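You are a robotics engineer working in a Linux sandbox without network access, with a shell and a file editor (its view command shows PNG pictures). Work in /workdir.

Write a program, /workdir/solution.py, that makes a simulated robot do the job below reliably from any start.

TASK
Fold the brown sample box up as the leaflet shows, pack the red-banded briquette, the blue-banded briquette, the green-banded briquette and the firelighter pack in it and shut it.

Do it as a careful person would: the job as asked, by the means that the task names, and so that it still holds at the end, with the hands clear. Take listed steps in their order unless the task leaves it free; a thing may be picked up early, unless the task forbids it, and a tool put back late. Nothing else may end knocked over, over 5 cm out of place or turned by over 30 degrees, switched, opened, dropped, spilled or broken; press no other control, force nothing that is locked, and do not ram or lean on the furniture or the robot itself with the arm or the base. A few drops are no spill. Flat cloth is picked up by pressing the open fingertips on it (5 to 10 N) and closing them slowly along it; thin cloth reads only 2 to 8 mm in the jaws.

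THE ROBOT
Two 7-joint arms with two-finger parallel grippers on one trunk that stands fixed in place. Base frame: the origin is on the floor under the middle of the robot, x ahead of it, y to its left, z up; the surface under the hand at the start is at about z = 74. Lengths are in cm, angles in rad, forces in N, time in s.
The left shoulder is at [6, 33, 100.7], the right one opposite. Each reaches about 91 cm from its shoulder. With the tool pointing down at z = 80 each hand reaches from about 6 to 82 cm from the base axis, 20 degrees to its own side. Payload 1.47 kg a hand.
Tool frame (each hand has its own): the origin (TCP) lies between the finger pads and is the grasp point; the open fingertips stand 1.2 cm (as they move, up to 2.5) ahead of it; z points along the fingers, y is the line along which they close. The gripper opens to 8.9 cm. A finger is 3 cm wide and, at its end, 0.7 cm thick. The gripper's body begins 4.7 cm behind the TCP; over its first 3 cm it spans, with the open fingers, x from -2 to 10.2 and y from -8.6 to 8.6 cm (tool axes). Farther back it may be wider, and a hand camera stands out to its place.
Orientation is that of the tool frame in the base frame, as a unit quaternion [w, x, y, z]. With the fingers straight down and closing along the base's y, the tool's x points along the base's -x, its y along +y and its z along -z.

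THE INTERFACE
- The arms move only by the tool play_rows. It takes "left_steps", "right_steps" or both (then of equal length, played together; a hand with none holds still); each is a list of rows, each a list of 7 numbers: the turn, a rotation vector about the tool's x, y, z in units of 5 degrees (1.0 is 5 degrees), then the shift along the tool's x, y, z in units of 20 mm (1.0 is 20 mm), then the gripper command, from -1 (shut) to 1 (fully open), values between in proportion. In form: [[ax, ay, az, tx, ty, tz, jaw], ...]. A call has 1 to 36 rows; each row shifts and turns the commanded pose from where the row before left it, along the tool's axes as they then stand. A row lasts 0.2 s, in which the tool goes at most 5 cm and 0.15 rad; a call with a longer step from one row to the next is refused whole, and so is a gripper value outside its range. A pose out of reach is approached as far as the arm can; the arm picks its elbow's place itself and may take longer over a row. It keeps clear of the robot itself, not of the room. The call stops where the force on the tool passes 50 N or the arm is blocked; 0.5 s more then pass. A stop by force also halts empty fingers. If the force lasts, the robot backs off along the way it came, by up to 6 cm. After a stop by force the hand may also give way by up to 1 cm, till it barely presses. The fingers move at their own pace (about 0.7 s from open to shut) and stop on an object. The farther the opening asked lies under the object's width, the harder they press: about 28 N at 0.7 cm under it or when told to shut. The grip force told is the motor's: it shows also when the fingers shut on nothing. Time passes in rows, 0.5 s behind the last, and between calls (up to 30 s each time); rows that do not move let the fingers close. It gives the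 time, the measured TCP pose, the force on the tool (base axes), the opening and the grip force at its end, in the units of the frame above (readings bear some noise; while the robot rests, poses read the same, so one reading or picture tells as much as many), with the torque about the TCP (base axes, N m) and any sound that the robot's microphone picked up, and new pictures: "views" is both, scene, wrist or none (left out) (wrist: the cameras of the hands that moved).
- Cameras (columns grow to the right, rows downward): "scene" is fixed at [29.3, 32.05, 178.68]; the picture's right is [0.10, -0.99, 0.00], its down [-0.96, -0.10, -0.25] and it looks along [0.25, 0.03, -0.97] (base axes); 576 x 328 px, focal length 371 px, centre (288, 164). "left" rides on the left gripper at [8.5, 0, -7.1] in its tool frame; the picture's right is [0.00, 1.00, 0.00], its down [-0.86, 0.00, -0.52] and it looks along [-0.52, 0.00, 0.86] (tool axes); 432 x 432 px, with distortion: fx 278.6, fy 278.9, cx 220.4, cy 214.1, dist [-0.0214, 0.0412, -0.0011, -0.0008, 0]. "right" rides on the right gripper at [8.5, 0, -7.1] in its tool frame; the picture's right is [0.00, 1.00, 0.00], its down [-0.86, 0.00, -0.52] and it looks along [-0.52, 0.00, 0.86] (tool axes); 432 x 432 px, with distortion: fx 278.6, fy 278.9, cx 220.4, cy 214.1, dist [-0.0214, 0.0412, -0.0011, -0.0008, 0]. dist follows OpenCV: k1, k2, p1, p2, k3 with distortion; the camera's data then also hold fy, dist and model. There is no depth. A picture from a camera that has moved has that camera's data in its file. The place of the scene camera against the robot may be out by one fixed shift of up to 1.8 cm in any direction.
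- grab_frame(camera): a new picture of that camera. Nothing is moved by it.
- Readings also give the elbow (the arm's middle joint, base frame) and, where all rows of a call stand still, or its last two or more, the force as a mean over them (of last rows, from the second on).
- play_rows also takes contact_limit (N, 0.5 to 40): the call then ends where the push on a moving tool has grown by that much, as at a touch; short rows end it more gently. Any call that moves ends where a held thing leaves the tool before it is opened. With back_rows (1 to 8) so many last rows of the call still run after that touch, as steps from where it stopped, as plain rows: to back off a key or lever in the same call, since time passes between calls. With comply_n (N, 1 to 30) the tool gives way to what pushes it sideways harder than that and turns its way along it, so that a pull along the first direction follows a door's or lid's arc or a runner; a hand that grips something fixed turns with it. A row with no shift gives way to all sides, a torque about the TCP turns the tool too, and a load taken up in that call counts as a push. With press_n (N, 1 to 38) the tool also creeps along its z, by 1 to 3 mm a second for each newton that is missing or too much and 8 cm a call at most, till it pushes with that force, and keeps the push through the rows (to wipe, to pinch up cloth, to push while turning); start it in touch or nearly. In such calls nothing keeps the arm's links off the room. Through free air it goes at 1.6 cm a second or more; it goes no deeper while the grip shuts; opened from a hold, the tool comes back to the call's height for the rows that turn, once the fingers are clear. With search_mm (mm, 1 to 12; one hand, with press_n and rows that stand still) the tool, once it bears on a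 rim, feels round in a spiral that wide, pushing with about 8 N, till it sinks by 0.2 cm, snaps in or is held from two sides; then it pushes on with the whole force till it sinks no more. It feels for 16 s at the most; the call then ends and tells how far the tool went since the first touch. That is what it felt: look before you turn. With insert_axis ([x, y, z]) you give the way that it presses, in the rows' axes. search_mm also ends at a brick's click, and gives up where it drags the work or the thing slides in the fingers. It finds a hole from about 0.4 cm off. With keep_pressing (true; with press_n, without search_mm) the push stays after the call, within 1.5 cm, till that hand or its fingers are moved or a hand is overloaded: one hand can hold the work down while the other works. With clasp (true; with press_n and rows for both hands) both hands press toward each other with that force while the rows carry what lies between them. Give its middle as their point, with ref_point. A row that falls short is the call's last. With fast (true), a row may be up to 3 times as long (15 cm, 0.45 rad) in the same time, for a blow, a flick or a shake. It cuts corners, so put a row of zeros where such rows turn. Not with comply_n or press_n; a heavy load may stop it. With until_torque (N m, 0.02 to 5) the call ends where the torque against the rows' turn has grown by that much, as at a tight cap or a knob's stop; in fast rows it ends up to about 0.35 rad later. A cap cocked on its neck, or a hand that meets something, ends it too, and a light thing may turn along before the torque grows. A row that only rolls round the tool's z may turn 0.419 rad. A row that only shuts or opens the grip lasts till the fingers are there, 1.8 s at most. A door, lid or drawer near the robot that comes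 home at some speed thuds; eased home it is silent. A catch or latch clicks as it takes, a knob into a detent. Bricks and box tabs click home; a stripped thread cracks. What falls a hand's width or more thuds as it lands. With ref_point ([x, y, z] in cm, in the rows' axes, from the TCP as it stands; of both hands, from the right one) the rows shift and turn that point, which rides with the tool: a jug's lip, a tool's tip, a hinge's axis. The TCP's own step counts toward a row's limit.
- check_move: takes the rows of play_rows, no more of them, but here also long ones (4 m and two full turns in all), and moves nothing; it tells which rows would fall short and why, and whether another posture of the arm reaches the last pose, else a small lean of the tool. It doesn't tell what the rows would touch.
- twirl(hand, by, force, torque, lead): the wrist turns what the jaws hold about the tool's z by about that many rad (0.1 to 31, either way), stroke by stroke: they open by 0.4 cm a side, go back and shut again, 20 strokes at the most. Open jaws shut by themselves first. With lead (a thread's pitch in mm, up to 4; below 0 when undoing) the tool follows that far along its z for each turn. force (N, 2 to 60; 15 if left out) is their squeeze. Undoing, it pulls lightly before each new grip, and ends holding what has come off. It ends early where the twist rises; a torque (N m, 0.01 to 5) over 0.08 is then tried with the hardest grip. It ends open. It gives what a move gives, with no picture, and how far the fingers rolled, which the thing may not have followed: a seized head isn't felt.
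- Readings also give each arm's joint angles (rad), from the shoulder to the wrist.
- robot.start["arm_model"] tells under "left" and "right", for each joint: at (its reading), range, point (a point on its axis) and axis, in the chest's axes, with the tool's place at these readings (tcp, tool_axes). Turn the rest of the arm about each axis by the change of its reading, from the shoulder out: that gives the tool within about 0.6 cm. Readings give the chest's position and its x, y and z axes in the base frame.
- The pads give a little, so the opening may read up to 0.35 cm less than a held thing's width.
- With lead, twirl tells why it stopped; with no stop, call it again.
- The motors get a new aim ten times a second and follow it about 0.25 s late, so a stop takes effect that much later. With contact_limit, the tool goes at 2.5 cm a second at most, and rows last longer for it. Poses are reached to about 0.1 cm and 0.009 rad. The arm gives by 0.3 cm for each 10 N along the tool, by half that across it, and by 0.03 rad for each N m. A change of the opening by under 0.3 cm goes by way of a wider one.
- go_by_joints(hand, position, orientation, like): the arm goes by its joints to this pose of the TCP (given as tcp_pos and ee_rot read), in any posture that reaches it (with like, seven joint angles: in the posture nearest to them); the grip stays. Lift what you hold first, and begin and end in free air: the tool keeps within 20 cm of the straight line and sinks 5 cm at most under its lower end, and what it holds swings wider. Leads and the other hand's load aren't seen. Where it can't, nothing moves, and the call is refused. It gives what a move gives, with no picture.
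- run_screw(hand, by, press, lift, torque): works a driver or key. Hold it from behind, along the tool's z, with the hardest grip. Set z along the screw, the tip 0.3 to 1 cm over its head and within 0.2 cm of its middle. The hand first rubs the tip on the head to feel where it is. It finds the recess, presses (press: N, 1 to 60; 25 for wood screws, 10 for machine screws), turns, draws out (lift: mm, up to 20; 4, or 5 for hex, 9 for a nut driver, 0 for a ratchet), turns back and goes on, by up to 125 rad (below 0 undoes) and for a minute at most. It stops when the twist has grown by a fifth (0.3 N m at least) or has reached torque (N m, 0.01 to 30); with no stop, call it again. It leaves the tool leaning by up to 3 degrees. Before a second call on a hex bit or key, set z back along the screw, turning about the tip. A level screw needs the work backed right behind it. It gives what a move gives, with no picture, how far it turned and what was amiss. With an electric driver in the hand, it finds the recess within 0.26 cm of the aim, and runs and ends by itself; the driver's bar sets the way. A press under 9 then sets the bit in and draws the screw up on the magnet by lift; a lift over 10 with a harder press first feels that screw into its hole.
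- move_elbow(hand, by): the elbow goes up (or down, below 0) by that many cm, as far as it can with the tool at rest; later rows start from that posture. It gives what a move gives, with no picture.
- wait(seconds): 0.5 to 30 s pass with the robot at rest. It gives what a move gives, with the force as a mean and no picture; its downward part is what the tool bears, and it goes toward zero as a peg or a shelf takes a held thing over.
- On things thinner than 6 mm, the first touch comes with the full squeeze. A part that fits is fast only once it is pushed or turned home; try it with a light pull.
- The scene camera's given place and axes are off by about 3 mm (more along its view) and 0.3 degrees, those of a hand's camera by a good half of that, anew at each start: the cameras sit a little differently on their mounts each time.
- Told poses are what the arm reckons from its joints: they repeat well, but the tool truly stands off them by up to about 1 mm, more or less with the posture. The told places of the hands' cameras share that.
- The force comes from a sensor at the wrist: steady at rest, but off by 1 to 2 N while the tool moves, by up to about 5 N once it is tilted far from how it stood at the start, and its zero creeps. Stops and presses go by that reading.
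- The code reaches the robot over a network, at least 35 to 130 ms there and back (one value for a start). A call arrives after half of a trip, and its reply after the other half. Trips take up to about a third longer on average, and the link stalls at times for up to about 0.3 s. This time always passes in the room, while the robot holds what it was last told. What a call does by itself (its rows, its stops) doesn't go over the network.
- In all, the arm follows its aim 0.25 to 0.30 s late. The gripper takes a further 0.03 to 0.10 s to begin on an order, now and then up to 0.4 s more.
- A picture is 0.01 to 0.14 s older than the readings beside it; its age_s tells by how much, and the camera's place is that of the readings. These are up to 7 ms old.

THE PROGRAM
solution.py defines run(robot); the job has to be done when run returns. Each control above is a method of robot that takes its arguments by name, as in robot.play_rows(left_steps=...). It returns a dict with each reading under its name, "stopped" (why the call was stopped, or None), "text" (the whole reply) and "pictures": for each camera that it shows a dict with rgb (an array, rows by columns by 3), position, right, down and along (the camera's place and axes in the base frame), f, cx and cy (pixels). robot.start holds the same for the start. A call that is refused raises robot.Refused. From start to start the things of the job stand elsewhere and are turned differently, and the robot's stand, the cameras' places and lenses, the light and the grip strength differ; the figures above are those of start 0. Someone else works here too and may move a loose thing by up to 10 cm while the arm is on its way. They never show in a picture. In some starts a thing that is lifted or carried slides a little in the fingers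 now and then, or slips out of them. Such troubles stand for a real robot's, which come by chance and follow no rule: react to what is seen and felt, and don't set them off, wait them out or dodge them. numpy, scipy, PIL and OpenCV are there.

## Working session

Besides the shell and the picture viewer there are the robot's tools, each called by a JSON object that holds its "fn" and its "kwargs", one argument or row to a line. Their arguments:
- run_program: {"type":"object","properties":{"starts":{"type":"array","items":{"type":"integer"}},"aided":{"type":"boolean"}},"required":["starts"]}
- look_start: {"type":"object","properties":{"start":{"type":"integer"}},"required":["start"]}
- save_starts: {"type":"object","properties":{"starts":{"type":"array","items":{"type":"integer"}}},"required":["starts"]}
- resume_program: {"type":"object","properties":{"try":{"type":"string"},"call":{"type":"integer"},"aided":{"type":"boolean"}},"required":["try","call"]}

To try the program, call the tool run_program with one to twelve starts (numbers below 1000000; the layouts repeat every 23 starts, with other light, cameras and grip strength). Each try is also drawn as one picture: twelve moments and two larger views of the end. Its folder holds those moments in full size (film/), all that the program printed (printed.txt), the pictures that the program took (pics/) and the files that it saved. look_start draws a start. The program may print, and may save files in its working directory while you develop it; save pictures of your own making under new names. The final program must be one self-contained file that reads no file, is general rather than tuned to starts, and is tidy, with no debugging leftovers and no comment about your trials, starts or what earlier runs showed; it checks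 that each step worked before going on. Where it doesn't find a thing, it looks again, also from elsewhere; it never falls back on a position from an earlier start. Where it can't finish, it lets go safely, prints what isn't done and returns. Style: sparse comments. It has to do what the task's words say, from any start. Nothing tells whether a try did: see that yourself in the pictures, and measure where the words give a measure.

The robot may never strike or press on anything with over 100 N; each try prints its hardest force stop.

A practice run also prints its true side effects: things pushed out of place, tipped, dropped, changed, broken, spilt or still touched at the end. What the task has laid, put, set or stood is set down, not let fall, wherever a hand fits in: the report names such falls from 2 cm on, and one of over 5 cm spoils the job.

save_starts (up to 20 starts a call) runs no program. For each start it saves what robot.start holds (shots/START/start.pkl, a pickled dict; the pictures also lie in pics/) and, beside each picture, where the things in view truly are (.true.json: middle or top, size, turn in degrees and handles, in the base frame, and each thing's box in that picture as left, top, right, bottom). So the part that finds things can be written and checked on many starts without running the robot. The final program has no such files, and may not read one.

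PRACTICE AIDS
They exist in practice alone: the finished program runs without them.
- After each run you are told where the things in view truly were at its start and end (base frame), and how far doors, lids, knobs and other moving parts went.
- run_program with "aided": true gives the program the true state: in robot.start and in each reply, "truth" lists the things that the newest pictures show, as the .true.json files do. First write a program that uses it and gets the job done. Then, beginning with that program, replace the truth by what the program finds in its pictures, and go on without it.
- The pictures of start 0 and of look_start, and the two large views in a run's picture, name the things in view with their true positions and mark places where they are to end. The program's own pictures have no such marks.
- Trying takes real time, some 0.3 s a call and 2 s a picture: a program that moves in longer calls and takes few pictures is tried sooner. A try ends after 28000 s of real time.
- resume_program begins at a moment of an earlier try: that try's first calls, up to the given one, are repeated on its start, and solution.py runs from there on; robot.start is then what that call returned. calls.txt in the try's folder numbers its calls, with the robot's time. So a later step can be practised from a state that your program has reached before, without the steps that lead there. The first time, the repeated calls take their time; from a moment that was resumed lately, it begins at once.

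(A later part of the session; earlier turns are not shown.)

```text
truly, at the start (base frame, cm): brown sample box middle [53.3, 24.1, 74.1], turned -57.0 degrees; red-banded briquette middle [42.2, 57.7, 75.7], turned 113.0 degrees; brown sample box inside top [53.4, 24.2, 74.3], turned -57.0 degrees; blue-banded briquette middle [57.1, 50.9, 75.7], turned 162.0 degrees; green-banded briquette middle [42.1, 45.2, 75.7], turned -94.0 degrees; firelighter pack middle [69.5, 56.7, 75.3], turned 10.0 degrees; brown sample box right front ear middle [51.7, 8.1, 74.1], turned to -0.0 degrees (shut 90.0, open 0.0); brown sample box inner wall middle [40.3, 15.7, 74.1], turned to -0.0 degrees (shut 90.0, open 0.0); brown sample box wall top middle [42.6, 17.2, 74.1], turned to -0.0 degrees (shut 90.0, open 0.0); brown sample box front wall middle [45.0, 18.7, 74.1], turned to -0.0 degrees (shut 90.0, open 0.0); brown sample box right side middle [60.1, 13.5, 74.1], turned to 0.0 degrees (shut 90.0, open 0.0); folded green t-shirt middle [60.7, -17.0, 77.1], turned -89.0 degrees; brown sample box left side middle [46.4, 34.7, 74.1], turned to 0.0 degrees (shut 90.0, open 0.0); folded green t-shirt middle [61.0, -16.6, 75.0], turned -91.0 degrees; brown sample box left front ear middle [38.0, 29.2, 74.1], turned to -0.0 degrees (shut 90.0, open 0.0); brown sample box left back ear middle [54.7, 40.0, 74.1], turned to 0.0 degrees (shut 90.0, open 0.0)
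truly, at the end (base frame, cm): brown sample box middle [49.8, 18.4, 74.1], turned 90.0 degrees; red-banded briquette middle [49.8, 11.8, 76.1], turned 1.0 degrees; brown sample box inside top [49.7, 18.4, 74.3], turned 90.0 degrees; blue-banded briquette middle [49.6, 15.3, 76.1], turned -179.0 degrees; green-banded briquette middle [49.6, 18.9, 76.1], turned -179.0 degrees; firelighter pack middle [49.8, 24.2, 75.6], turned 0.0 degrees; folded green t-shirt middle [60.7, -17.0, 77.1], turned -89.0 degrees; brown sample box left lid wing middle [49.5, 8.7, 77.3], turned to 90.6 degrees (shut 90.0, open 0.0); brown sample box left side middle [49.9, 8.3, 76.6], turned to 89.6 degrees (shut 90.0, open 0.0); brown sample box left back ear middle [42.8, 11.0, 76.6], turned to 89.7 degrees (shut 90.0, open 0.0); folded green t-shirt middle [61.0, -16.6, 75.0], turned -91.0 degrees; brown sample box right lid wing middle [49.4, 28.1, 77.3], turned to 89.9 degrees (shut 90.0, open 0.0); brown sample box right side middle [49.7, 28.6, 76.6], turned to 89.6 degrees (shut 90.0, open 0.0); brown sample box lid middle [49.1, 18.4, 79.2], turned to 91.5 degrees (shut 90.0, open 0.0); brown sample box right back ear middle [42.7, 25.8, 76.6], turned to 89.7 degrees (shut 90.0, open 0.0); brown sample box back wall middle [42.3, 18.4, 76.6], turned to 87.3 degrees (shut 90.0, open 0.0)
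truly, parts that move: brown sample box right front ear turns from 90 (shut) to 0 (open) degrees: -0 at the start, -78.1 to 146.1 on the way, 89.6 at the end; brown sample box inner wall turns from 90 (shut) to 0 (open) degrees: -0 at the start, -0 to 108.3 on the way, 93.8 at the end; brown sample box wall top turns from 90 (shut) to 0 (open) degrees: -0 at the start, -0 to 97.2 on the way, 85.4 at the end; brown sample box front wall turns from 90 (shut) to 0 (open) degrees: -0 at the start, -0.6 to 90.6 on the way, 89.4 at the end; brown sample box right side turns from 90 (shut) to 0 (open) degrees: 0 at the start, 0 to 160.9 on the way, 89.6 at the end; brown sample box left side turns from 90 (shut) to 0 (open) degrees: 0 at the start, 0 to 161.2 on the way, 89.6 at the end; brown sample box left front ear turns from 90 (shut) to 0 (open) degrees: -0 at the start, -78.9 to 147.9 on the way, 89.6 at the end; brown sample box left back ear turns from 90 (shut) to 0 (open) degrees: 0 at the start, -78.8 to 168.6 on the way, 89.7 at the end

start 2009: the program ran to its end; ended at 973 s after 535 calls; force stops 0; side effects: none; picture: runs/060_start2009/film.png
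truly, at the start (base frame, cm): brown sample box middle [54.7, 13.3, 74.1], turned -125.0 degrees; red-banded briquette middle [42.4, 40.1, 75.7], turned 172.0 degrees; brown sample box inside top [54.9, 13.2, 74.3], turned -125.0 degrees; blue-banded briquette middle [44.6, 49.5, 75.7], turned 17.0 degrees; green-banded briquette middle [62.6, 56.6, 75.7], turned 106.0 degrees; firelighter pack middle [66.0, 43.2, 75.3], turned -90.0 degrees; brown sample box right side middle [47.5, 2.9, 74.1], turned to 0.0 degrees (shut 90.0, open 0.0); brown sample box right front ear middle [39.3, 8.7, 74.1], turned to -0.0 degrees (shut 90.0, open 0.0); brown sample box front wall middle [46.6, 19.0, 74.1], turned to -0.0 degrees (shut 90.0, open 0.0); brown sample box wall top middle [44.4, 20.6, 74.1], turned to 0.0 degrees (shut 90.0, open 0.0); brown sample box inner wall middle [42.1, 22.1, 74.1], turned to 0.0 degrees (shut 90.0, open 0.0); brown sample box right back ear middle [55.5, -2.7, 74.1], turned to 0.0 degrees (shut 90.0, open 0.0); brown sample box back wall middle [62.8, 7.6, 74.1], turned to 0.0 degrees (shut 90.0, open 0.0); brown sample box left side middle [62.0, 23.6, 74.1], turned to 0.0 degrees (shut 90.0, open 0.0); brown sample box left front ear middle [53.8, 29.3, 74.1], turned to -0.0 degrees (shut 90.0, open 0.0); brown sample box right lid wing middle [64.0, -7.4, 74.1], turned to 0.0 degrees (shut 90.0, open 0.0)
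truly, at the end (base frame, cm): brown sample box middle [49.3, 13.9, 74.1], turned 90.0 degrees; red-banded briquette middle [49.7, 6.9, 76.1], turned -179.0 degrees; brown sample box inside top [49.1, 13.9, 74.3], turned 90.0 degrees; blue-banded briquette middle [49.3, 10.6, 76.1], turned 1.0 degrees; green-banded briquette middle [49.2, 14.7, 76.1], turned 1.0 degrees; firelighter pack middle [49.5, 20.0, 75.6], turned -180.0 degrees; folded green t-shirt middle [60.7, -22.0, 77.1], turned -89.0 degrees; brown sample box left lid wing middle [49.0, 4.3, 77.3], turned to 90.9 degrees (shut 90.0, open 0.0); brown sample box left side middle [49.3, 3.8, 76.6], turned to 89.6 degrees (shut 90.0, open 0.0); brown sample box left back ear middle [42.2, 6.5, 76.6], turned to 89.6 degrees (shut 90.0, open 0.0); folded green t-shirt middle [61.0, -21.5, 75.0], turned -91.0 degrees; brown sample box right lid wing middle [48.9, 23.6, 77.3], turned to 91.5 degrees (shut 90.0, open 0.0); brown sample box right side middle [49.3, 24.1, 76.6], turned to 89.5 degrees (shut 90.0, open 0.0); brown sample box right back ear middle [42.2, 21.3, 76.6], turned to 89.5 degrees (shut 90.0, open 0.0); brown sample box lid middle [48.6, 13.9, 79.2], turned to 91.6 degrees (shut 90.0, open 0.0); brown sample box back wall middle [41.8, 13.9, 76.6], turned to 87.4 degrees (shut 90.0, open 0.0)
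truly, parts that move: brown sample box right side turns from 90 (shut) to 0 (open) degrees: 0 at the start, 0 to 160.9 on the way, 89.5 at the end; brown sample box right front ear turns from 90 (shut) to 0 (open) degrees: -0 at the start, -78.3 to 144.2 on the way, 89.6 at the end; brown sample box front wall turns from 90 (shut) to 0 (open) degrees: -0 at the start, -0.5 to 90.6 on the way, 89.4 at the end; brown sample box wall top turns from 90 (shut) to 0 (open) degrees: 0 at the start, 0 to 96.5 on the way, 85.5 at the end; brown sample box inner wall turns from 90 (shut) to 0 (open) degrees: 0 at the start, 0 to 109.6 on the way, 93.6 at the end; brown sample box right back ear turns from 90 (shut) to 0 (open) degrees: 0 at the start, -78.2 to 167.8 on the way, 89.5 at the end; brown sample box back wall turns from 90 (shut) to 0 (open) degrees: 0 at the start, -0.1 to 87.4 on the way, 87.4 at the end; brown sample box left side turns from 90 (shut) to 0 (open) degrees: 0 at the start, 0 to 161.4 on the way, 89.6 at the end

start 2010: the program ran to its end; ended at 311 s after 188 calls; force stops 0; side effects: none; picture: runs/060_start2010/film.png
truly, at the start (base frame, cm): brown sample box middle [55.3, 6.0, 74.1], turned -117.0 degrees; red-banded briquette middle [41.4, 36.1, 75.7], turned 53.0 degrees; brown sample box inside top [55.4, 5.9, 74.3], turned -117.0 degrees; blue-banded briquette middle [41.5, 49.7, 75.7], turned 172.0 degrees; green-banded briquette middle [59.5, 30.5, 75.7], turned 5.0 degrees; firelighter pack middle [52.8, 39.7, 75.3], turned 95.0 degrees; brown sample box front wall middle [46.5, 10.4, 74.1], turned to -0.0 degrees (shut 90.0, open 0.0); brown sample box wall top middle [44.0, 11.7, 74.1], turned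 to 0.0 degrees (shut 90.0, open 0.0); brown sample box inner wall middle [41.5, 12.9, 74.1], turned to 0.0 degrees (shut 90.0, open 0.0); brown sample box right front ear middle [40.7, -0.8, 74.1], turned to -0.0 degrees (shut 90.0, open 0.0); brown sample box left front ear middle [52.1, 21.7, 74.1], turned to -0.0 degrees (shut 90.0, open 0.0); brown sample box right side middle [49.6, -5.3, 74.1], turned to 0.0 degrees (shut 90.0, open 0.0); brown sample box left side middle [61.0, 17.2, 74.1], turned to 0.0 degrees (shut 90.0, open 0.0); brown sample box back wall middle [64.1, 1.5, 74.1], turned to -0.0 degrees (shut 90.0, open 0.0); brown sample box right back ear middle [58.3, -9.7, 74.1], turned to 0.0 degrees (shut 90.0, open 0.0); brown sample box left back ear middle [69.7, 12.7, 74.1], turned to 0.0 degrees (shut 90.0, open 0.0)
truly, at the end (base frame, cm): brown sample box middle [37.1, 1.4, 74.1], turned -91.0 degrees; red-banded briquette middle [41.4, 36.1, 75.7], turned 53.0 degrees; brown sample box inside top [37.2, 1.4, 74.3], turned -91.0 degrees; blue-banded briquette middle [41.5, 49.7, 75.7], turned 172.0 degrees; green-banded briquette middle [59.5, 30.5, 75.7], turned 5.0 degrees; firelighter pack middle [52.8, 39.7, 75.3], turned 95.0 degrees; folded green t-shirt middle [60.7, -27.0, 77.1], turned -89.0 degrees; brown sample box right side middle [36.9, -11.2, 74.2], turned to 0.4 degrees (shut 90.0, open 0.0); brown sample box right back ear middle [46.7, -11.3, 74.2], turned to 0.3 degrees (shut 90.0, open 0.0); folded green t-shirt middle [61.0, -26.5, 75.0], turned -91.0 degrees; brown sample box left side middle [37.2, 14.0, 74.2], turned to 0.2 degrees (shut 90.0, open 0.0); brown sample box right front ear middle [26.9, -11.1, 74.2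], turned to 0.2 degrees (shut 90.0, open 0.0); brown sample box left back ear middle [47.1, 13.9, 74.2], turned to 0.2 degrees (shut 90.0, open 0.0); brown sample box left front ear middle [27.2, 14.1, 74.2], turned to 0.0 degrees (shut 90.0, open 0.0); brown sample box right lid wing middle [56.4, -10.4, 74.2], turned to 0.2 degrees (shut 90.0, open 0.0); brown sample box left lid wing middle [56.7, 12.7, 74.2], turned to 0.2 degrees (shut 90.0, open 0.0)
truly, parts that move: brown sample box front wall turns from 90 (shut) to 0 (open) degrees: -0 at the start, -0.3 to -0 on the way, -0.3 at the end; brown sample box wall top turns from 90 (shut) to 0 (open) degrees: 0 at the start, 0 to 0.1 on the way, 0.1 at the end; brown sample box inner wall turns from 90 (shut) to 0 (open) degrees: 0 at the start, 0 to 0 on the way, -0 at the end; brown sample box right front ear turns from 90 (shut) to 0 (open) degrees: -0 at the start, -0 to 0.2 on the way, 0.2 at the end; brown sample box left front ear turns from 90 (shut) to 0 (open) degrees: -0 at the start, -0 to -0 on the way, 0 at the end; brown sample box right side turns from 90 (shut) to 0 (open) degrees: 0 at the start, 0 to 0.4 on the way, 0.4 at the end; brown sample box left side turns from 90 (shut) to 0 (open) degrees: 0 at the start, 0 to 0.2 on the way, 0.2 at the end; brown sample box back wall turns from 90 (shut) to 0 (open) degrees: -0 at the start, -0.1 to -0 on the way, 0 at the end
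Trouble: stopped in row 5 (right hand): the force on the tool changed by as much as was asked; the commanded pose now lies on the row's line, as far along as the tool got
Trouble: stopped in row 4 (right hand): the force on the tool changed by as much as was asked; the commanded pose now lies on the row's line, as far along as the tool got
Trouble: stopped in row 4 (right hand): the force on the tool changed by as much as was asked; the commanded pose now lies on the row's line, as far along as the tool got
Trouble: stopped in row 5 (right hand): the force on the tool changed by as much as was asked; the commanded pose now lies on the row's line, as far along as the tool got
Stopped: stopped in row 5 (right hand): the force on the tool changed by as much as was asked; the commanded pose now lies on the row's line, as far along as the tool got. Not done: the right side, the left side, the left back ear, the left front ear, the right back ear, the right front ear, the front wall, the tabs, squaring the right back ear, squaring the left back ear, the back wall, the right wing, the left wing, the flap, raising the lid, packing the red-banded briquette, packing the blue-banded briquette, packing the green-banded briquette, packing the firelighter pack, shutting the lid.

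start 2011: the program ran to its end; ended at 1172 s after 657 calls; force stops 0; side effects: none; picture: runs/060_start2011/film.png
truly, at the start (base frame, cm): brown sample box middle [56.3, 20.0, 74.1], turned 102.0 degrees; red-banded briquette middle [51.5, 64.4, 75.7], turned 103.0 degrees; brown sample box inside top [56.1, 20.0, 74.3], turned 102.0 degrees; blue-banded briquette middle [42.8, 47.6, 75.7], turned 103.0 degrees; green-banded briquette middle [52.4, 47.2, 75.7], turned -72.0 degrees; firelighter pack middle [62.8, 53.4, 75.3], turned 173.0 degrees; brown sample box left back ear middle [49.3, 5.7, 74.1], turned to 0.0 degrees (shut 90.0, open 0.0); brown sample box left lid wing middle [39.6, 4.6, 74.1], turned to 0.0 degrees (shut 90.0, open 0.0); brown sample box left side middle [58.9, 7.7, 74.1], turned to 0.0 degrees (shut 90.0, open 0.0); brown sample box back wall middle [46.6, 18.0, 74.1], turned to -0.0 degrees (shut 90.0, open 0.0); brown sample box lid middle [37.5, 16.0, 74.1], turned to -0.0 degrees (shut 90.0, open 0.0); folded green t-shirt middle [60.7, -17.0, 77.1], turned -89.0 degrees; brown sample box lid flap middle [28.8, 14.1, 74.1], turned to -0.0 degrees (shut 90.0, open 0.0); folded green t-shirt middle [61.0, -16.6, 75.0], turned -91.0 degrees; brown sample box left front ear middle [68.7, 9.8, 74.1], turned to -0.0 degrees (shut 90.0, open 0.0); brown sample box right lid wing middle [34.7, 27.2, 74.1], turned to 0.0 degrees (shut 90.0, open 0.0)
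truly, at the end (base frame, cm): brown sample box middle [49.7, 18.6, 74.1], turned 91.0 degrees; red-banded briquette middle [50.1, 12.2, 76.1], turned 1.0 degrees; brown sample box inside top [49.5, 18.6, 74.3], turned 91.0 degrees; blue-banded briquette middle [49.4, 15.8, 76.1], turned 0.0 degrees; green-banded briquette middle [49.7, 19.3, 76.1], turned 0.0 degrees; firelighter pack middle [49.7, 24.7, 75.6], turned -180.0 degrees; folded green t-shirt middle [60.7, -17.0, 77.1], turned -89.0 degrees; brown sample box left lid wing middle [49.4, 8.9, 77.3], turned to 90.5 degrees (shut 90.0, open 0.0); brown sample box left side middle [49.8, 8.4, 76.6], turned to 89.6 degrees (shut 90.0, open 0.0); brown sample box left back ear middle [42.7, 11.1, 76.6], turned to 89.4 degrees (shut 90.0, open 0.0); folded green t-shirt middle [61.0, -16.6, 75.0], turned -91.0 degrees; brown sample box right lid wing middle [49.2, 28.3, 77.3], turned to 90.1 degrees (shut 90.0, open 0.0); brown sample box right side middle [49.6, 28.7, 76.6], turned to 89.5 degrees (shut 90.0, open 0.0); brown sample box lid middle [49.0, 18.6, 79.1], turned to 91.8 degrees (shut 90.0, open 0.0); brown sample box right back ear middle [42.5, 25.9, 76.6], turned to 89.4 degrees (shut 90.0, open 0.0); brown sample box back wall middle [42.2, 18.5, 76.6], turned to 87.4 degrees (shut 90.0, open 0.0)
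truly, parts that move: brown sample box left back ear turns from 90 (shut) to 0 (open) degrees: 0 at the start, -78.8 to 167.7 on the way, 89.4 at the end; brown sample box left lid wing turns from 90 (shut) to 0 (open) degrees: 0 at the start, 0 to 165.9 on the way, 90.5 at the end; brown sample box left side turns from 90 (shut) to 0 (open) degrees: 0 at the start, 0 to 161.5 on the way, 89.6 at the end; brown sample box back wall turns from 90 (shut) to 0 (open) degrees: -0 at the start, -0.1 to 87.4 on the way, 87.4 at the end; brown sample box lid turns from 90 (shut) to 0 (open) degrees: -0 at the start, -2.2 to 92.2 on the way, 91.8 at the end; brown sample box lid flap turns from 90 (shut) to 0 (open) degrees: -0 at the start, -0 to 141.5 on the way, 87.7 at the end; brown sample box left front ear turns from 90 (shut) to 0 (open) degrees: -0 at the start, -78.8 to 145.5 on the way, 89.6 at the end; brown sample box right lid wing turns from 90 (shut) to 0 (open) degrees: 0 at the start, 0 to 165.8 on the way, 90.1 at the end
```

```bash
cd /workdir && ls runs | tail -15 && ls runs/060_start2010 runs/060_start2010/pics | head -80 && cat runs/060_start2010/printed.txt
```

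```text
058_start22
058_start7
059_start247
060_start2000
060_start2001
060_start2002
060_start2003
060_start2004
060_start2005
060_start2006
060_start2007
060_start2008
060_start2009
060_start2010
060_start2011
runs/060_start2010:
calls.txt
film
film.png
pics
printed.txt
solution.py

runs/060_start2010/pics:
000_left.json
000_left.png
000_right.json
000_right.png
000_scene.json
000_scene.png
002_left.json
002_left.png
004_right.json
004_right.png
011_left.json
011_left.png
015_left.json
015_left.png
019_left.json
019_left.png
034_left.json
034_left.png
048_left.json
048_left.png
064_left.json
064_left.png
079_left.json
079_left.png
084_left.json
084_left.png
087_left.json
087_left.png
091_left.json
091_left.png
098_right.json
098_right.png
101_right.json
101_right.png
105_right.json
105_right.png
119_right.json
119_right.png
137_left.json
137_left.png
149_right.json
149_right.png
168_left.json
168_left.png
179_right.json
179_right.png
198_left.json
198_left.png
209_right.json
209_right.png
Trouble: stopped in row 5 (right hand): the force on the tool changed by as much as was asked; the commanded pose now lies on the row's line, as far along as the tool got
Trouble: stopped in row 4 (right hand): the force on the tool changed by as much as was asked; the commanded pose now lies on the row's line, as far along as the tool got
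Trouble: stopped in row 4 (right hand): the force on the tool changed by as much as was asked; the commanded pose now lies on the row's line, as far along as the tool got
Trouble: stopped in row 5 (right hand): the force on the tool changed by as much as was asked; the commanded pose now lies on the row's line, as far along as the tool got
Stopped: stopped in row 5 (right hand): the force on the tool changed by as much as was asked; the commanded pose now lies on the row's line, as far along as the tool got. Not done: the right side, the left side, the left back ear, the left front ear, the right back ear, the right front ear, the front wall, the tabs, squaring the right back ear, squaring the left back ear, the back wall, the right wing, the left wing, the flap, raising the lid, packing the red-banded briquette, packing the blue-banded briquette, packing the green-banded briquette, packing the firelighter pack, shutting the lid.
```

```bash
cd /workdir && wc -l src/*.py && cat src/b_see.py
```

```text
  280 src/a_core.py
  331 src/b_see.py
  285 src/c_hands.py
   25 src/d_fold.py
  460 src/e_job.py
 1381 total


def whole(*half):
    return [*half, *[(-u, v) for u, v in reversed(half)]]


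def blank_panels():
    """For each panel of the flat blank: its parent, a point of its crease, the way into it, its outline."""
    panels = {
        "base": (None, (0, 0), (0, 1), whole((10.15, -7.4), (10.15, 7.4))),
        "front wall": ("base", (0, -7.4), (0, -1), whole((10.15, -12.32), (10.15, -7.4))),
        "wall top": ("front wall", (0, -12.32), (0, -1), whole((9.85, -12.99), (9.85, -12.32))),
        "inner wall": ("wall top", (0, -12.99), (0, -1), whole((9.65, -17.6), (9.85, -12.99))),
        "back wall": ("base", (0, 7.4), (0, 1), whole((10.15, 7.4), (10.15, 12.32))),
        "lid": ("back wall", (0, 12.32), (0, 1), whole((9.68, 12.32), (9.68, 26.18))),
        "flap": ("lid", (0, 26.18), (0, 1), whole((9.05, 26.18), (8.1, 30.15))),
    }
    for s, name in ((1, "right"), (-1, "left")):
        def mirrored(*outline):
            return [(s * u, v) for u, v in outline]
        side = name + " side"
        panels[side] = "base", (s * 10.15, 0), (s, 0), mirrored((10.15, -7.07), (15.07, -7.07), (15.07, 7.07), (10.15, 7.07))
        for e, end, length in ((-1, "front", 12.95), (1, "back", 12.6)):
            panels[f"{name} {end} ear"] = side, (0, e * 7.07), (0, e), mirrored(
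                (10.35, e * 7.07), (14.9, e * 7.07), (14.9, e * (length - 1.9)), (13.9, e * length), (10.35, e * length))
        panels[name + " wing"] = "lid", (s * 9.68, 0), (s, 0), mirrored(
            (9.68, 12.8), (10.7, 13.05), (11.8, 13.9), (12.8, 15.25), (13.6, 17.5), (13.9, 19.5), (13.8, 23.8), (9.68, 25.4))
        panels[name + " tab"] = "inner wall", (0, -17.6), (0, -1), mirrored((3.85, -17.6), (7.25, -17.6), (7.05, -17.9), (4.05, -17.9))
    return panels


PANELS = blank_panels()
ITEMS = {"red-banded briquette": (9.5, 3.5, 3.5, "red"), "blue-banded briquette": (9.5, 3.5, 3.5, "blue"),
         "green-banded briquette": (9.5, 3.5, 3.5, "green"), "firelighter pack": (9.0, 3.6, 2.6, "yellow")}
SLOTS = dict(zip(ITEMS, (-6.4, -2.7, 1.0)))


def folded(folds):
    """For each panel the 4x4 matrix from the flat blank to its place at these crease angles."""
    moves = {}
    for name, (parent, crease, way, _) in PANELS.items():
        move, pivot = np.eye(4), vec(*crease, CARD / 2)
        if folds.get(name):
            move[:3, :3] = turn((way[1], -way[0], 0), folds[name])
            move[:3, 3] = pivot - move[:3, :3] @ pivot
        moves[name] = moves[parent] @ move if parent else move
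    return moves


def moved(move, points):
    return points @ move[:3, :3].T + move[:3, 3]


def solids(box, folds):
    """The corners of each panel in the base frame."""
    return [box.points(moved(move, vec(*[(u, v, z) for u, v in PANELS[name][3] for z in (0, CARD)])))
            for name, move in folded(folds).items()]


def block(xs, ys, zs):
    return vec(*[(x, y, z) for x in xs for y in ys for z in zs])


def footprint(place):
    return place.points(block((-4.75, 4.75), (-1.8, 1.8), (0,)))


def gripper(width, whole_hand):
    """Convex shapes round the fingers and their body, in the tool frame; for a whole hand, camera and wrist too."""
    half, tip = width / 2, tip_reach(width)
    shapes = [block((-2.1, 3.5), (-5.2, 5.2), (-4.6, -7))]
    for s in (-1, 1):
        pad = block((-1.6, 1.6), (s * half, s * (half + 1.3)), (tip, tip - 4.3))
        knuckle = block((-1.9, 1.9), (s * half / 2, s * (half + 5.1)), (tip - 6.1, -7))
        shapes += [pad, np.vstack([pad[1::2], knuckle])]
    if whole_hand:
        shapes += [block((-5.5, 11), (-5.2, 5.2), (-5.5, -12)), block((-5.5, 5.5), (-5.5, 5.5), (-12, -30))]
    return shapes


def clearance(shapes):
    """A function that tells how far a convex shape on the table stays from all of these."""
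    def raster(outlines):
        mask = np.zeros((500, 700), np.uint8)
        for corners in outlines:
            cv2.fillConvexPoly(mask, cv2.convexHull(np.int32((corners[:, 1::-1] + (35, 0)) * 40)), 1, shift=3)
        return mask > 0

    distance = ndimage.distance_transform_edt(~raster(shapes)) / 5 if shapes else np.full((500, 700), 99.0)
    return lambda shape: distance[raster([shape])].min(initial=99.0)


class Shot:
    """A picture from a hand's camera, with the robot's own parts masked."""

    def __init__(self, picture, mount):
        self.data, self.mount = picture, mount
        self.rgb = cv2.GaussianBlur(np.asarray(picture["rgb"], np.float32), (0, 0), 0.7)
        self.clear = np.ones(self.rgb.shape[:2], bool)
        self.logs, self.redness = np.log(self.rgb + 12), self.rgb[..., 0] - self.rgb[..., 2]
        self.warmth, self.light = self.logs[..., 0] - self.logs[..., 2], self.logs.mean(2)

    def camera(self):
        """Place and axes, corrected by the mount's shift and turn."""
        frame = vec(*[self.data[k] for k in ("right", "down", "along")])
        return self.data["position"] + self.mount[:3] @ frame, Rotation.from_rotvec(self.mount[3:]).as_matrix() @ frame

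    def project(self, points):
        place, frame = self.camera()
        seen = (points - place) @ frame.T
        x, y = np.moveaxis(seen[..., :2] / np.maximum(seen[..., 2:], 0.5), -1, 0)
        k1, k2, p1, p2, k3 = self.data.get("dist", np.zeros(5))
        r = np.minimum(x * x + y * y, 1.4)
        gain = 1 + r * (k1 + r * (k2 + r * k3))
        a, b = np.clip(x, -1, 1), np.clip(y, -1, 1)
        x, y = x * gain + 2 * p1 * a * b + p2 * (r + 2 * a * a), y * gain + 2 * p2 * a * b + p1 * (r + 2 * b * b)
        return np.stack([self.data["f"] * x + self.data["cx"] - 0.5,
                         self.data.get("fy", self.data["f"]) * y + self.data["cy"] - 0.5], -1)

    def cover(self, shapes, scale=1):
        """The mask of convex shapes, each given by its corners."""
        mask = np.zeros(np.multiply(self.clear.shape, scale), np.uint8)
        for corners in shapes:
            if np.max((corners - self.data["position"]) @ self.data["along"]) < 1:
                continue
            pixels = np.clip((self.project(corners) + 0.5) * scale - 0.5, -2e4, 2e4)
            cv2.fillConvexPoly(mask, cv2.convexHull(np.int32(pixels * 8)), 1, shift=3)
        return mask > 0

    def hide(self, shapes):
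        self.clear &= ~ndimage.binary_dilation(self.cover(shapes), iterations=3)

    def read(self, image, pixels):
        """An image's values at these pixels; NaN where nothing can be seen."""
        at = np.moveaxis(pixels[..., ::-1], -1, 0)
        return ndimage.map_coordinates(np.where(self.clear, image, np.nan), at, order=1, cval=np.nan)

    def at(self, image, points):
        return self.read(image, self.project(points))


class Rim:
    """Points on the outline that the box shows in a picture, and where the picture has that outline."""

    def __init__(self, shot, box, folds):
        self.shot, self.parts, normals = shot, {}, []
        mask = shot.cover(solids(box, folds), 2)
        for name, move in folded(folds).items():
            corners = vec(*[(u, v, 0) for u, v in PANELS[name][3]])
            flat, along = [], []
            for a, b in zip(corners, np.roll(corners, -1, 0)):
                n = max(1, int(np.linalg.norm(b - a) / 0.6))
                flat += [a + (b - a) * (k + 0.5) / n for k in range(n)]
                along += [unit(b - a) * 0.1] * n
            low, high, ahead = (shot.project(box.points(moved(move, flat + shift)))
                                for shift in (0 * UP, CARD * UP, np.array(along)))
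            normal = (ahead - low)[:, ::-1] * (1, -1)
            normal /= np.linalg.norm(normal, axis=1, keepdims=True) + 1e-9
            normal *= np.sign(np.sum(normal * (low - low.mean(0)), 1))[:, None]
            upper = np.sum((high - low) * normal, 1) > 0
            pixels = np.where(upper[:, None], high, low)
            free = np.ones(len(flat), bool)
            for reach in (1.2, 4):
                at = ((pixels + reach * normal + 0.5) * 2 - 0.5)[:, ::-1].T
                free &= ~ndimage.map_coordinates(mask, at, order=0, cval=0)
            self.parts[name] = (flat + CARD * upper[:, None] * UP)[free]
            normals.append(normal[free])
        self.normals = np.concatenate(normals)

    def points(self, folds):
        return np.concatenate([moved(move, self.parts[name]) for name, move in folded(folds).items()])

    def match(self, box, folds, reach):
        """Finds the nearest step from card to background across each point."""
        pixels = self.shot.project(box.points(self.points(folds)))
        steps = np.arange(-reach - 3, reach + 3.1, 0.5)
        across = pixels[:, None] + steps[:, None] * self.normals[:, None]
        drop, linear = (profile[:, :-6] - profile[:, 6:] for profile in
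                        (self.shot.read(image, across) for image in (self.shot.warmth, self.shot.redness)))
        steps = steps[3:-3]
        self.visible = np.isfinite(drop[:, np.abs(steps) < 1.1]).all(1)
        best = np.argmax(np.minimum(np.nan_to_num(drop), 0.45) * (1 - 0.4 * np.abs(steps) / reach), 1)
        self.found = self.visible & (drop[np.arange(len(best)), best] > 0.13)
        linear = np.nan_to_num(linear) * (np.abs(steps - steps[best][:, None]) < 4.1)
        weights = np.clip(linear - 0.55 * linear.max(1, keepdims=True), 0, None) + 1e-9
        self.edges = pixels + (weights @ steps / weights.sum(1))[:, None] * self.normals

    def misses(self, box, folds):
        pixels = self.shot.project(box.points(self.points(folds)))
        return np.sum((pixels - self.edges) * self.normals, 1)[self.found]


def search_box(shots, box, folds, reach, swing, step=1.0, count=3):
    """Places within reach and swing of a guess whose outline has most card inside and least outside."""
    shifts = np.mgrid[-reach:reach + 0.1:step, -reach:reach + 0.1:step, 0:1].reshape(3, -1).T
    yaws = box.yaw + np.arange(-swing, swing + 0.1, 3 * step)
    scores = np.zeros((len(yaws), len(shifts)))
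    for shot in shots:
        rim = Rim(shot, box, folds)
        points, normals = rim.points(folds)[::4], rim.normals[::4]
        here = shot.project(box.points(points))
        out = np.stack([np.sum((shot.project(box.points(points + d)) - here) * normals, 1) for d in np.eye(3)], 1) * (1, 1, 0)
        out *= step / (np.linalg.norm(out, axis=1, keepdims=True) + 1e-9)
        for k, yaw in enumerate(yaws):
            turned = Place(*box.origin[:2], yaw)
            inner, outer = (shot.at(shot.warmth, turned.points(points + s * out) + shifts[:, None]) for s in (-1, 1))
            scores[k] += np.nansum(np.clip(inner - outer, -0.35, 0.35), 1)
    places = []
    for _ in range(count):
        k, i = np.unravel_index(np.argmax(scores), scores.shape)
        places.append(Place(*(box.origin + shifts[i])[:2], yaws[k]))
        scores[np.ix_(np.abs(wrap(yaws - yaws[k])) < 7 * step, np.linalg.norm(shifts - shifts[i], axis=1) < 3 * step)] = -np.inf
    return places


class Fit:
    """The box's place and its loose creases, fitted to the outline in some pictures."""

    def __init__(self, shots, box, folds, loose=(), mounts=(), held=False, reaches=(12, 7, 4, 3)):
        first = np.r_[box.origin[:2], box.yaw, [folds.get(name, 0) for name in loose], np.ravel(mounts)]
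        spread = np.r_[(0.12, 0.12, 0.35) if held else (5, 5, 15), np.full(len(loose), 8.0),
                       np.tile([0.05, 0.05, 0.07, 0.001, 0.001, 0.001], len(mounts))]
        prior = np.r_[first[:3 + len(loose)], np.zeros(6 * len(mounts))]

        def misses(x):
            self.box, self.folds = Place(*x[:3]), {**folds, **dict(zip(loose, x[3:]))}
            for mount, values in zip(mounts, x[3 + len(loose):].reshape(-1, 6)):
                mount[:] = values
            return np.concatenate([rim.misses(self.box, self.folds) for rim in rims] + [(x - prior) / spread])

        x, rims = first, []
        for reach in reaches:
            misses(x)
            rims = [Rim(shot, self.box, self.folds) for shot in shots]
            for rim in rims:
                rim.match(self.box, self.folds, reach)
            result = optimize.least_squares(misses, x, loss="cauchy", f_scale=reach / 4, x_scale=spread, max_nfev=12)
            doubt = np.sqrt(np.diag(np.linalg.pinv(result.jac.T @ result.jac)))
            x = np.where(doubt > 6, first, result.x)
        self.hits = int(np.sum(np.abs(misses(x)[:-len(x)]) < 1.2))
        self.share = self.hits / max(1, sum(rim.visible.sum() for rim in rims))
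        self.sure = self.share > 0.45 and self.hits > 30 and (held or np.all(doubt[:3] < (0.15, 0.15, 0.4)))


def gauge(shot, box, folds, name):
    """The angle of a crease that covers most card and least else; of equally good ones, the nearest to that expected."""
    angles = np.arange(-40 if "ear" in name else 0, 111, 5)
    covers = np.array([shot.cover(solids(box, {**folds, name: angle})) & shot.clear for angle in angles])
    card, around = covers.all(0), ndimage.binary_dilation(covers.any(0), iterations=15) & ~covers.any(0) & shot.clear
    if min(card.sum(), around.sum()) < 500:
        return folds[name]
    warm, cold = np.percentile(shot.warmth[card], 60), np.percentile(shot.warmth[around], 40)
    warmth, light = (shot.warmth - cold) / max(warm - cold, 0.1), shot.light - np.median(shot.light[card])
    cardlike = np.clip(np.minimum(warmth - 0.45, light + 1.1) * 5, -1, 1)
    scores = vec(*[cardlike[cover].sum() for cover in covers])
    good = angles[scores >= scores.max() - 0.08 * np.ptp(scores) - 20]
    return float(good[np.argmin(np.abs(good - folds[name]))])


def grid(us, vs, z=0.0):
    return np.stack(np.broadcast_arrays(us[:, None], vs[None], z), -1)


def find_corner(shots):
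    """The front right corner of the grey table, from the steps in brightness at its two edges."""
    def edge(frame, across, along, flip):
        points = frame.points(grid(across, along)[..., [1, 0, 2] if flip else [0, 1, 2]])
        light = np.concatenate([shot.at(shot.light, points) for shot in shots], 1)
        rise = np.clip(light[4:] - light[:-4], 0, 0.9) ** 2
        score = np.nansum(rise, 1) / (np.isfinite(rise).sum(1) + 30)
        weights = np.clip(score - 0.7 * score.max(), 0, None) * (np.abs(across - across[np.argmax(score) + 2]) < 1)[2:-2]
        return score.max(), weights @ across[2:-2] / (weights.sum() + 1e-9)

    def corner(yaw):
        frame = Place(0, 0, yaw)
        front, x = edge(frame, np.arange(22, 52, 0.2), np.arange(5, 65, 1.0), False)
        right, y = edge(frame, np.arange(-22, 12, 0.2), np.arange(x + 1, x + 50, 1.0), True)
        return min(front, right), (front + right) * (1 - 0.05 * abs(yaw) ** 0.5), Place(*frame.point(x, y, 0)[:2], yaw)

    weaker, _, place = max(map(corner, np.arange(-6, 6.1, 1.0)), key=lambda found: found[1])
    return place if weaker > 0.1 else None


def find_item(shot, name, table, white):
    """The place of a briquette or the pack on the table, its u along the thing; None if it isn't seen whole."""
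    cell, half = 0.2, ITEMS[name][2] / 2
    ground = table.points(grid(np.arange(0, 55, cell), np.arange(0, 88, cell), half))
    pixels = shot.project(ground)
    logs = np.stack([shot.read(shot.logs[..., k], pixels) for k in range(3)], -1)
    seen = np.isfinite(logs[..., 0])
    if seen.sum() < 2000:
        return None
    r, g, b = np.moveaxis(np.nan_to_num(logs - white), -1, 0)
    yellow = (g - b > 0.65) & (r - g < 0.5) & (r > g)
    yellow &= ndimage.binary_dilation(ndimage.binary_opening(yellow, iterations=2), iterations=14)
    mask = {"red": (r - np.maximum(g, b) > 0.55) & (g - b < 0.3), "green": g - np.maximum(r, b) > 0.25,
            "blue": b - np.maximum(r, g) > 0.3, "yellow": yellow}[ITEMS[name][3]]
    is_pack, mask = mask is yellow, mask & (np.max([r, g, b], 0) > -0.8)
    mask = ndimage.binary_fill_holes(ndimage.binary_closing(mask, iterations=4) if is_pack else mask)
    labels, count = ndimage.label(ndimage.binary_opening(mask, iterations=2))
    areas = ndimage.sum(labels > 0, labels, range(1, count + 1)) * cell ** 2
    if not count or not (20 < areas.max() < 90 if is_pack else 6 < areas.max() < 28):
        return None
    blob = labels == np.argmax(areas) + 1
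    if not seen[ndimage.binary_dilation(blob, iterations=2)].all():
        return None
    if is_pack:
        hull = cv2.convexHull(np.float32(ground[blob][:, :2]))
        centre, size, angle = cv2.minAreaRect(hull)
        return Place(*centre, angle if size[0] > size[1] else angle + 90)
    centre, lengths, whiteness = ground[blob].mean(0), np.arange(-5.2, 5.25, 0.1), shot.logs.min(2)
    rims = np.interp(np.abs(lengths[10:-10]), (1.55, 1.95, 2.35), (0, 1, 0))
    rims, ends = rims / rims.sum() - 1 / len(rims), np.r_[-4:-2.3:0.2, 2.4:4.1:0.2]

    def match(yaw):
        """How well the band's white rims and the flanks of the dark ends fit this direction."""
        place = Place(*centre[:2], yaw)
        _, v, z = place.local(shot.camera()[0]) - half * UP

        def surface(image, along, arc, radius):
            arc = np.arctan2(v, z) + arc
            return shot.at(image, place.points(grid(along, radius * np.sin(arc), half + radius * np.cos(arc))))

        white = surface(whiteness, lengths, np.linspace(-1, 1, 9), half)
        scores = np.correlate(np.nan_to_num(white - np.nanmean(white)).mean(1), rims, "valid")
        shift = (np.argmax(scores) - 10) * 0.1
        inner, outer = (surface(shot.light, ends + shift, vec(-1.57, 1.57), half + d) for d in (-0.3, 0.2))
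        flanks = np.nan_to_num(np.clip(outer - inner, -0.4, 0.4)).mean()
        return scores.max() + 1.5 * flanks, Place(*place.point(shift, 0, 0)[:2], yaw)

    return max(map(match, range(0, 180, 2)), key=lambda found: found[0])[1]
```

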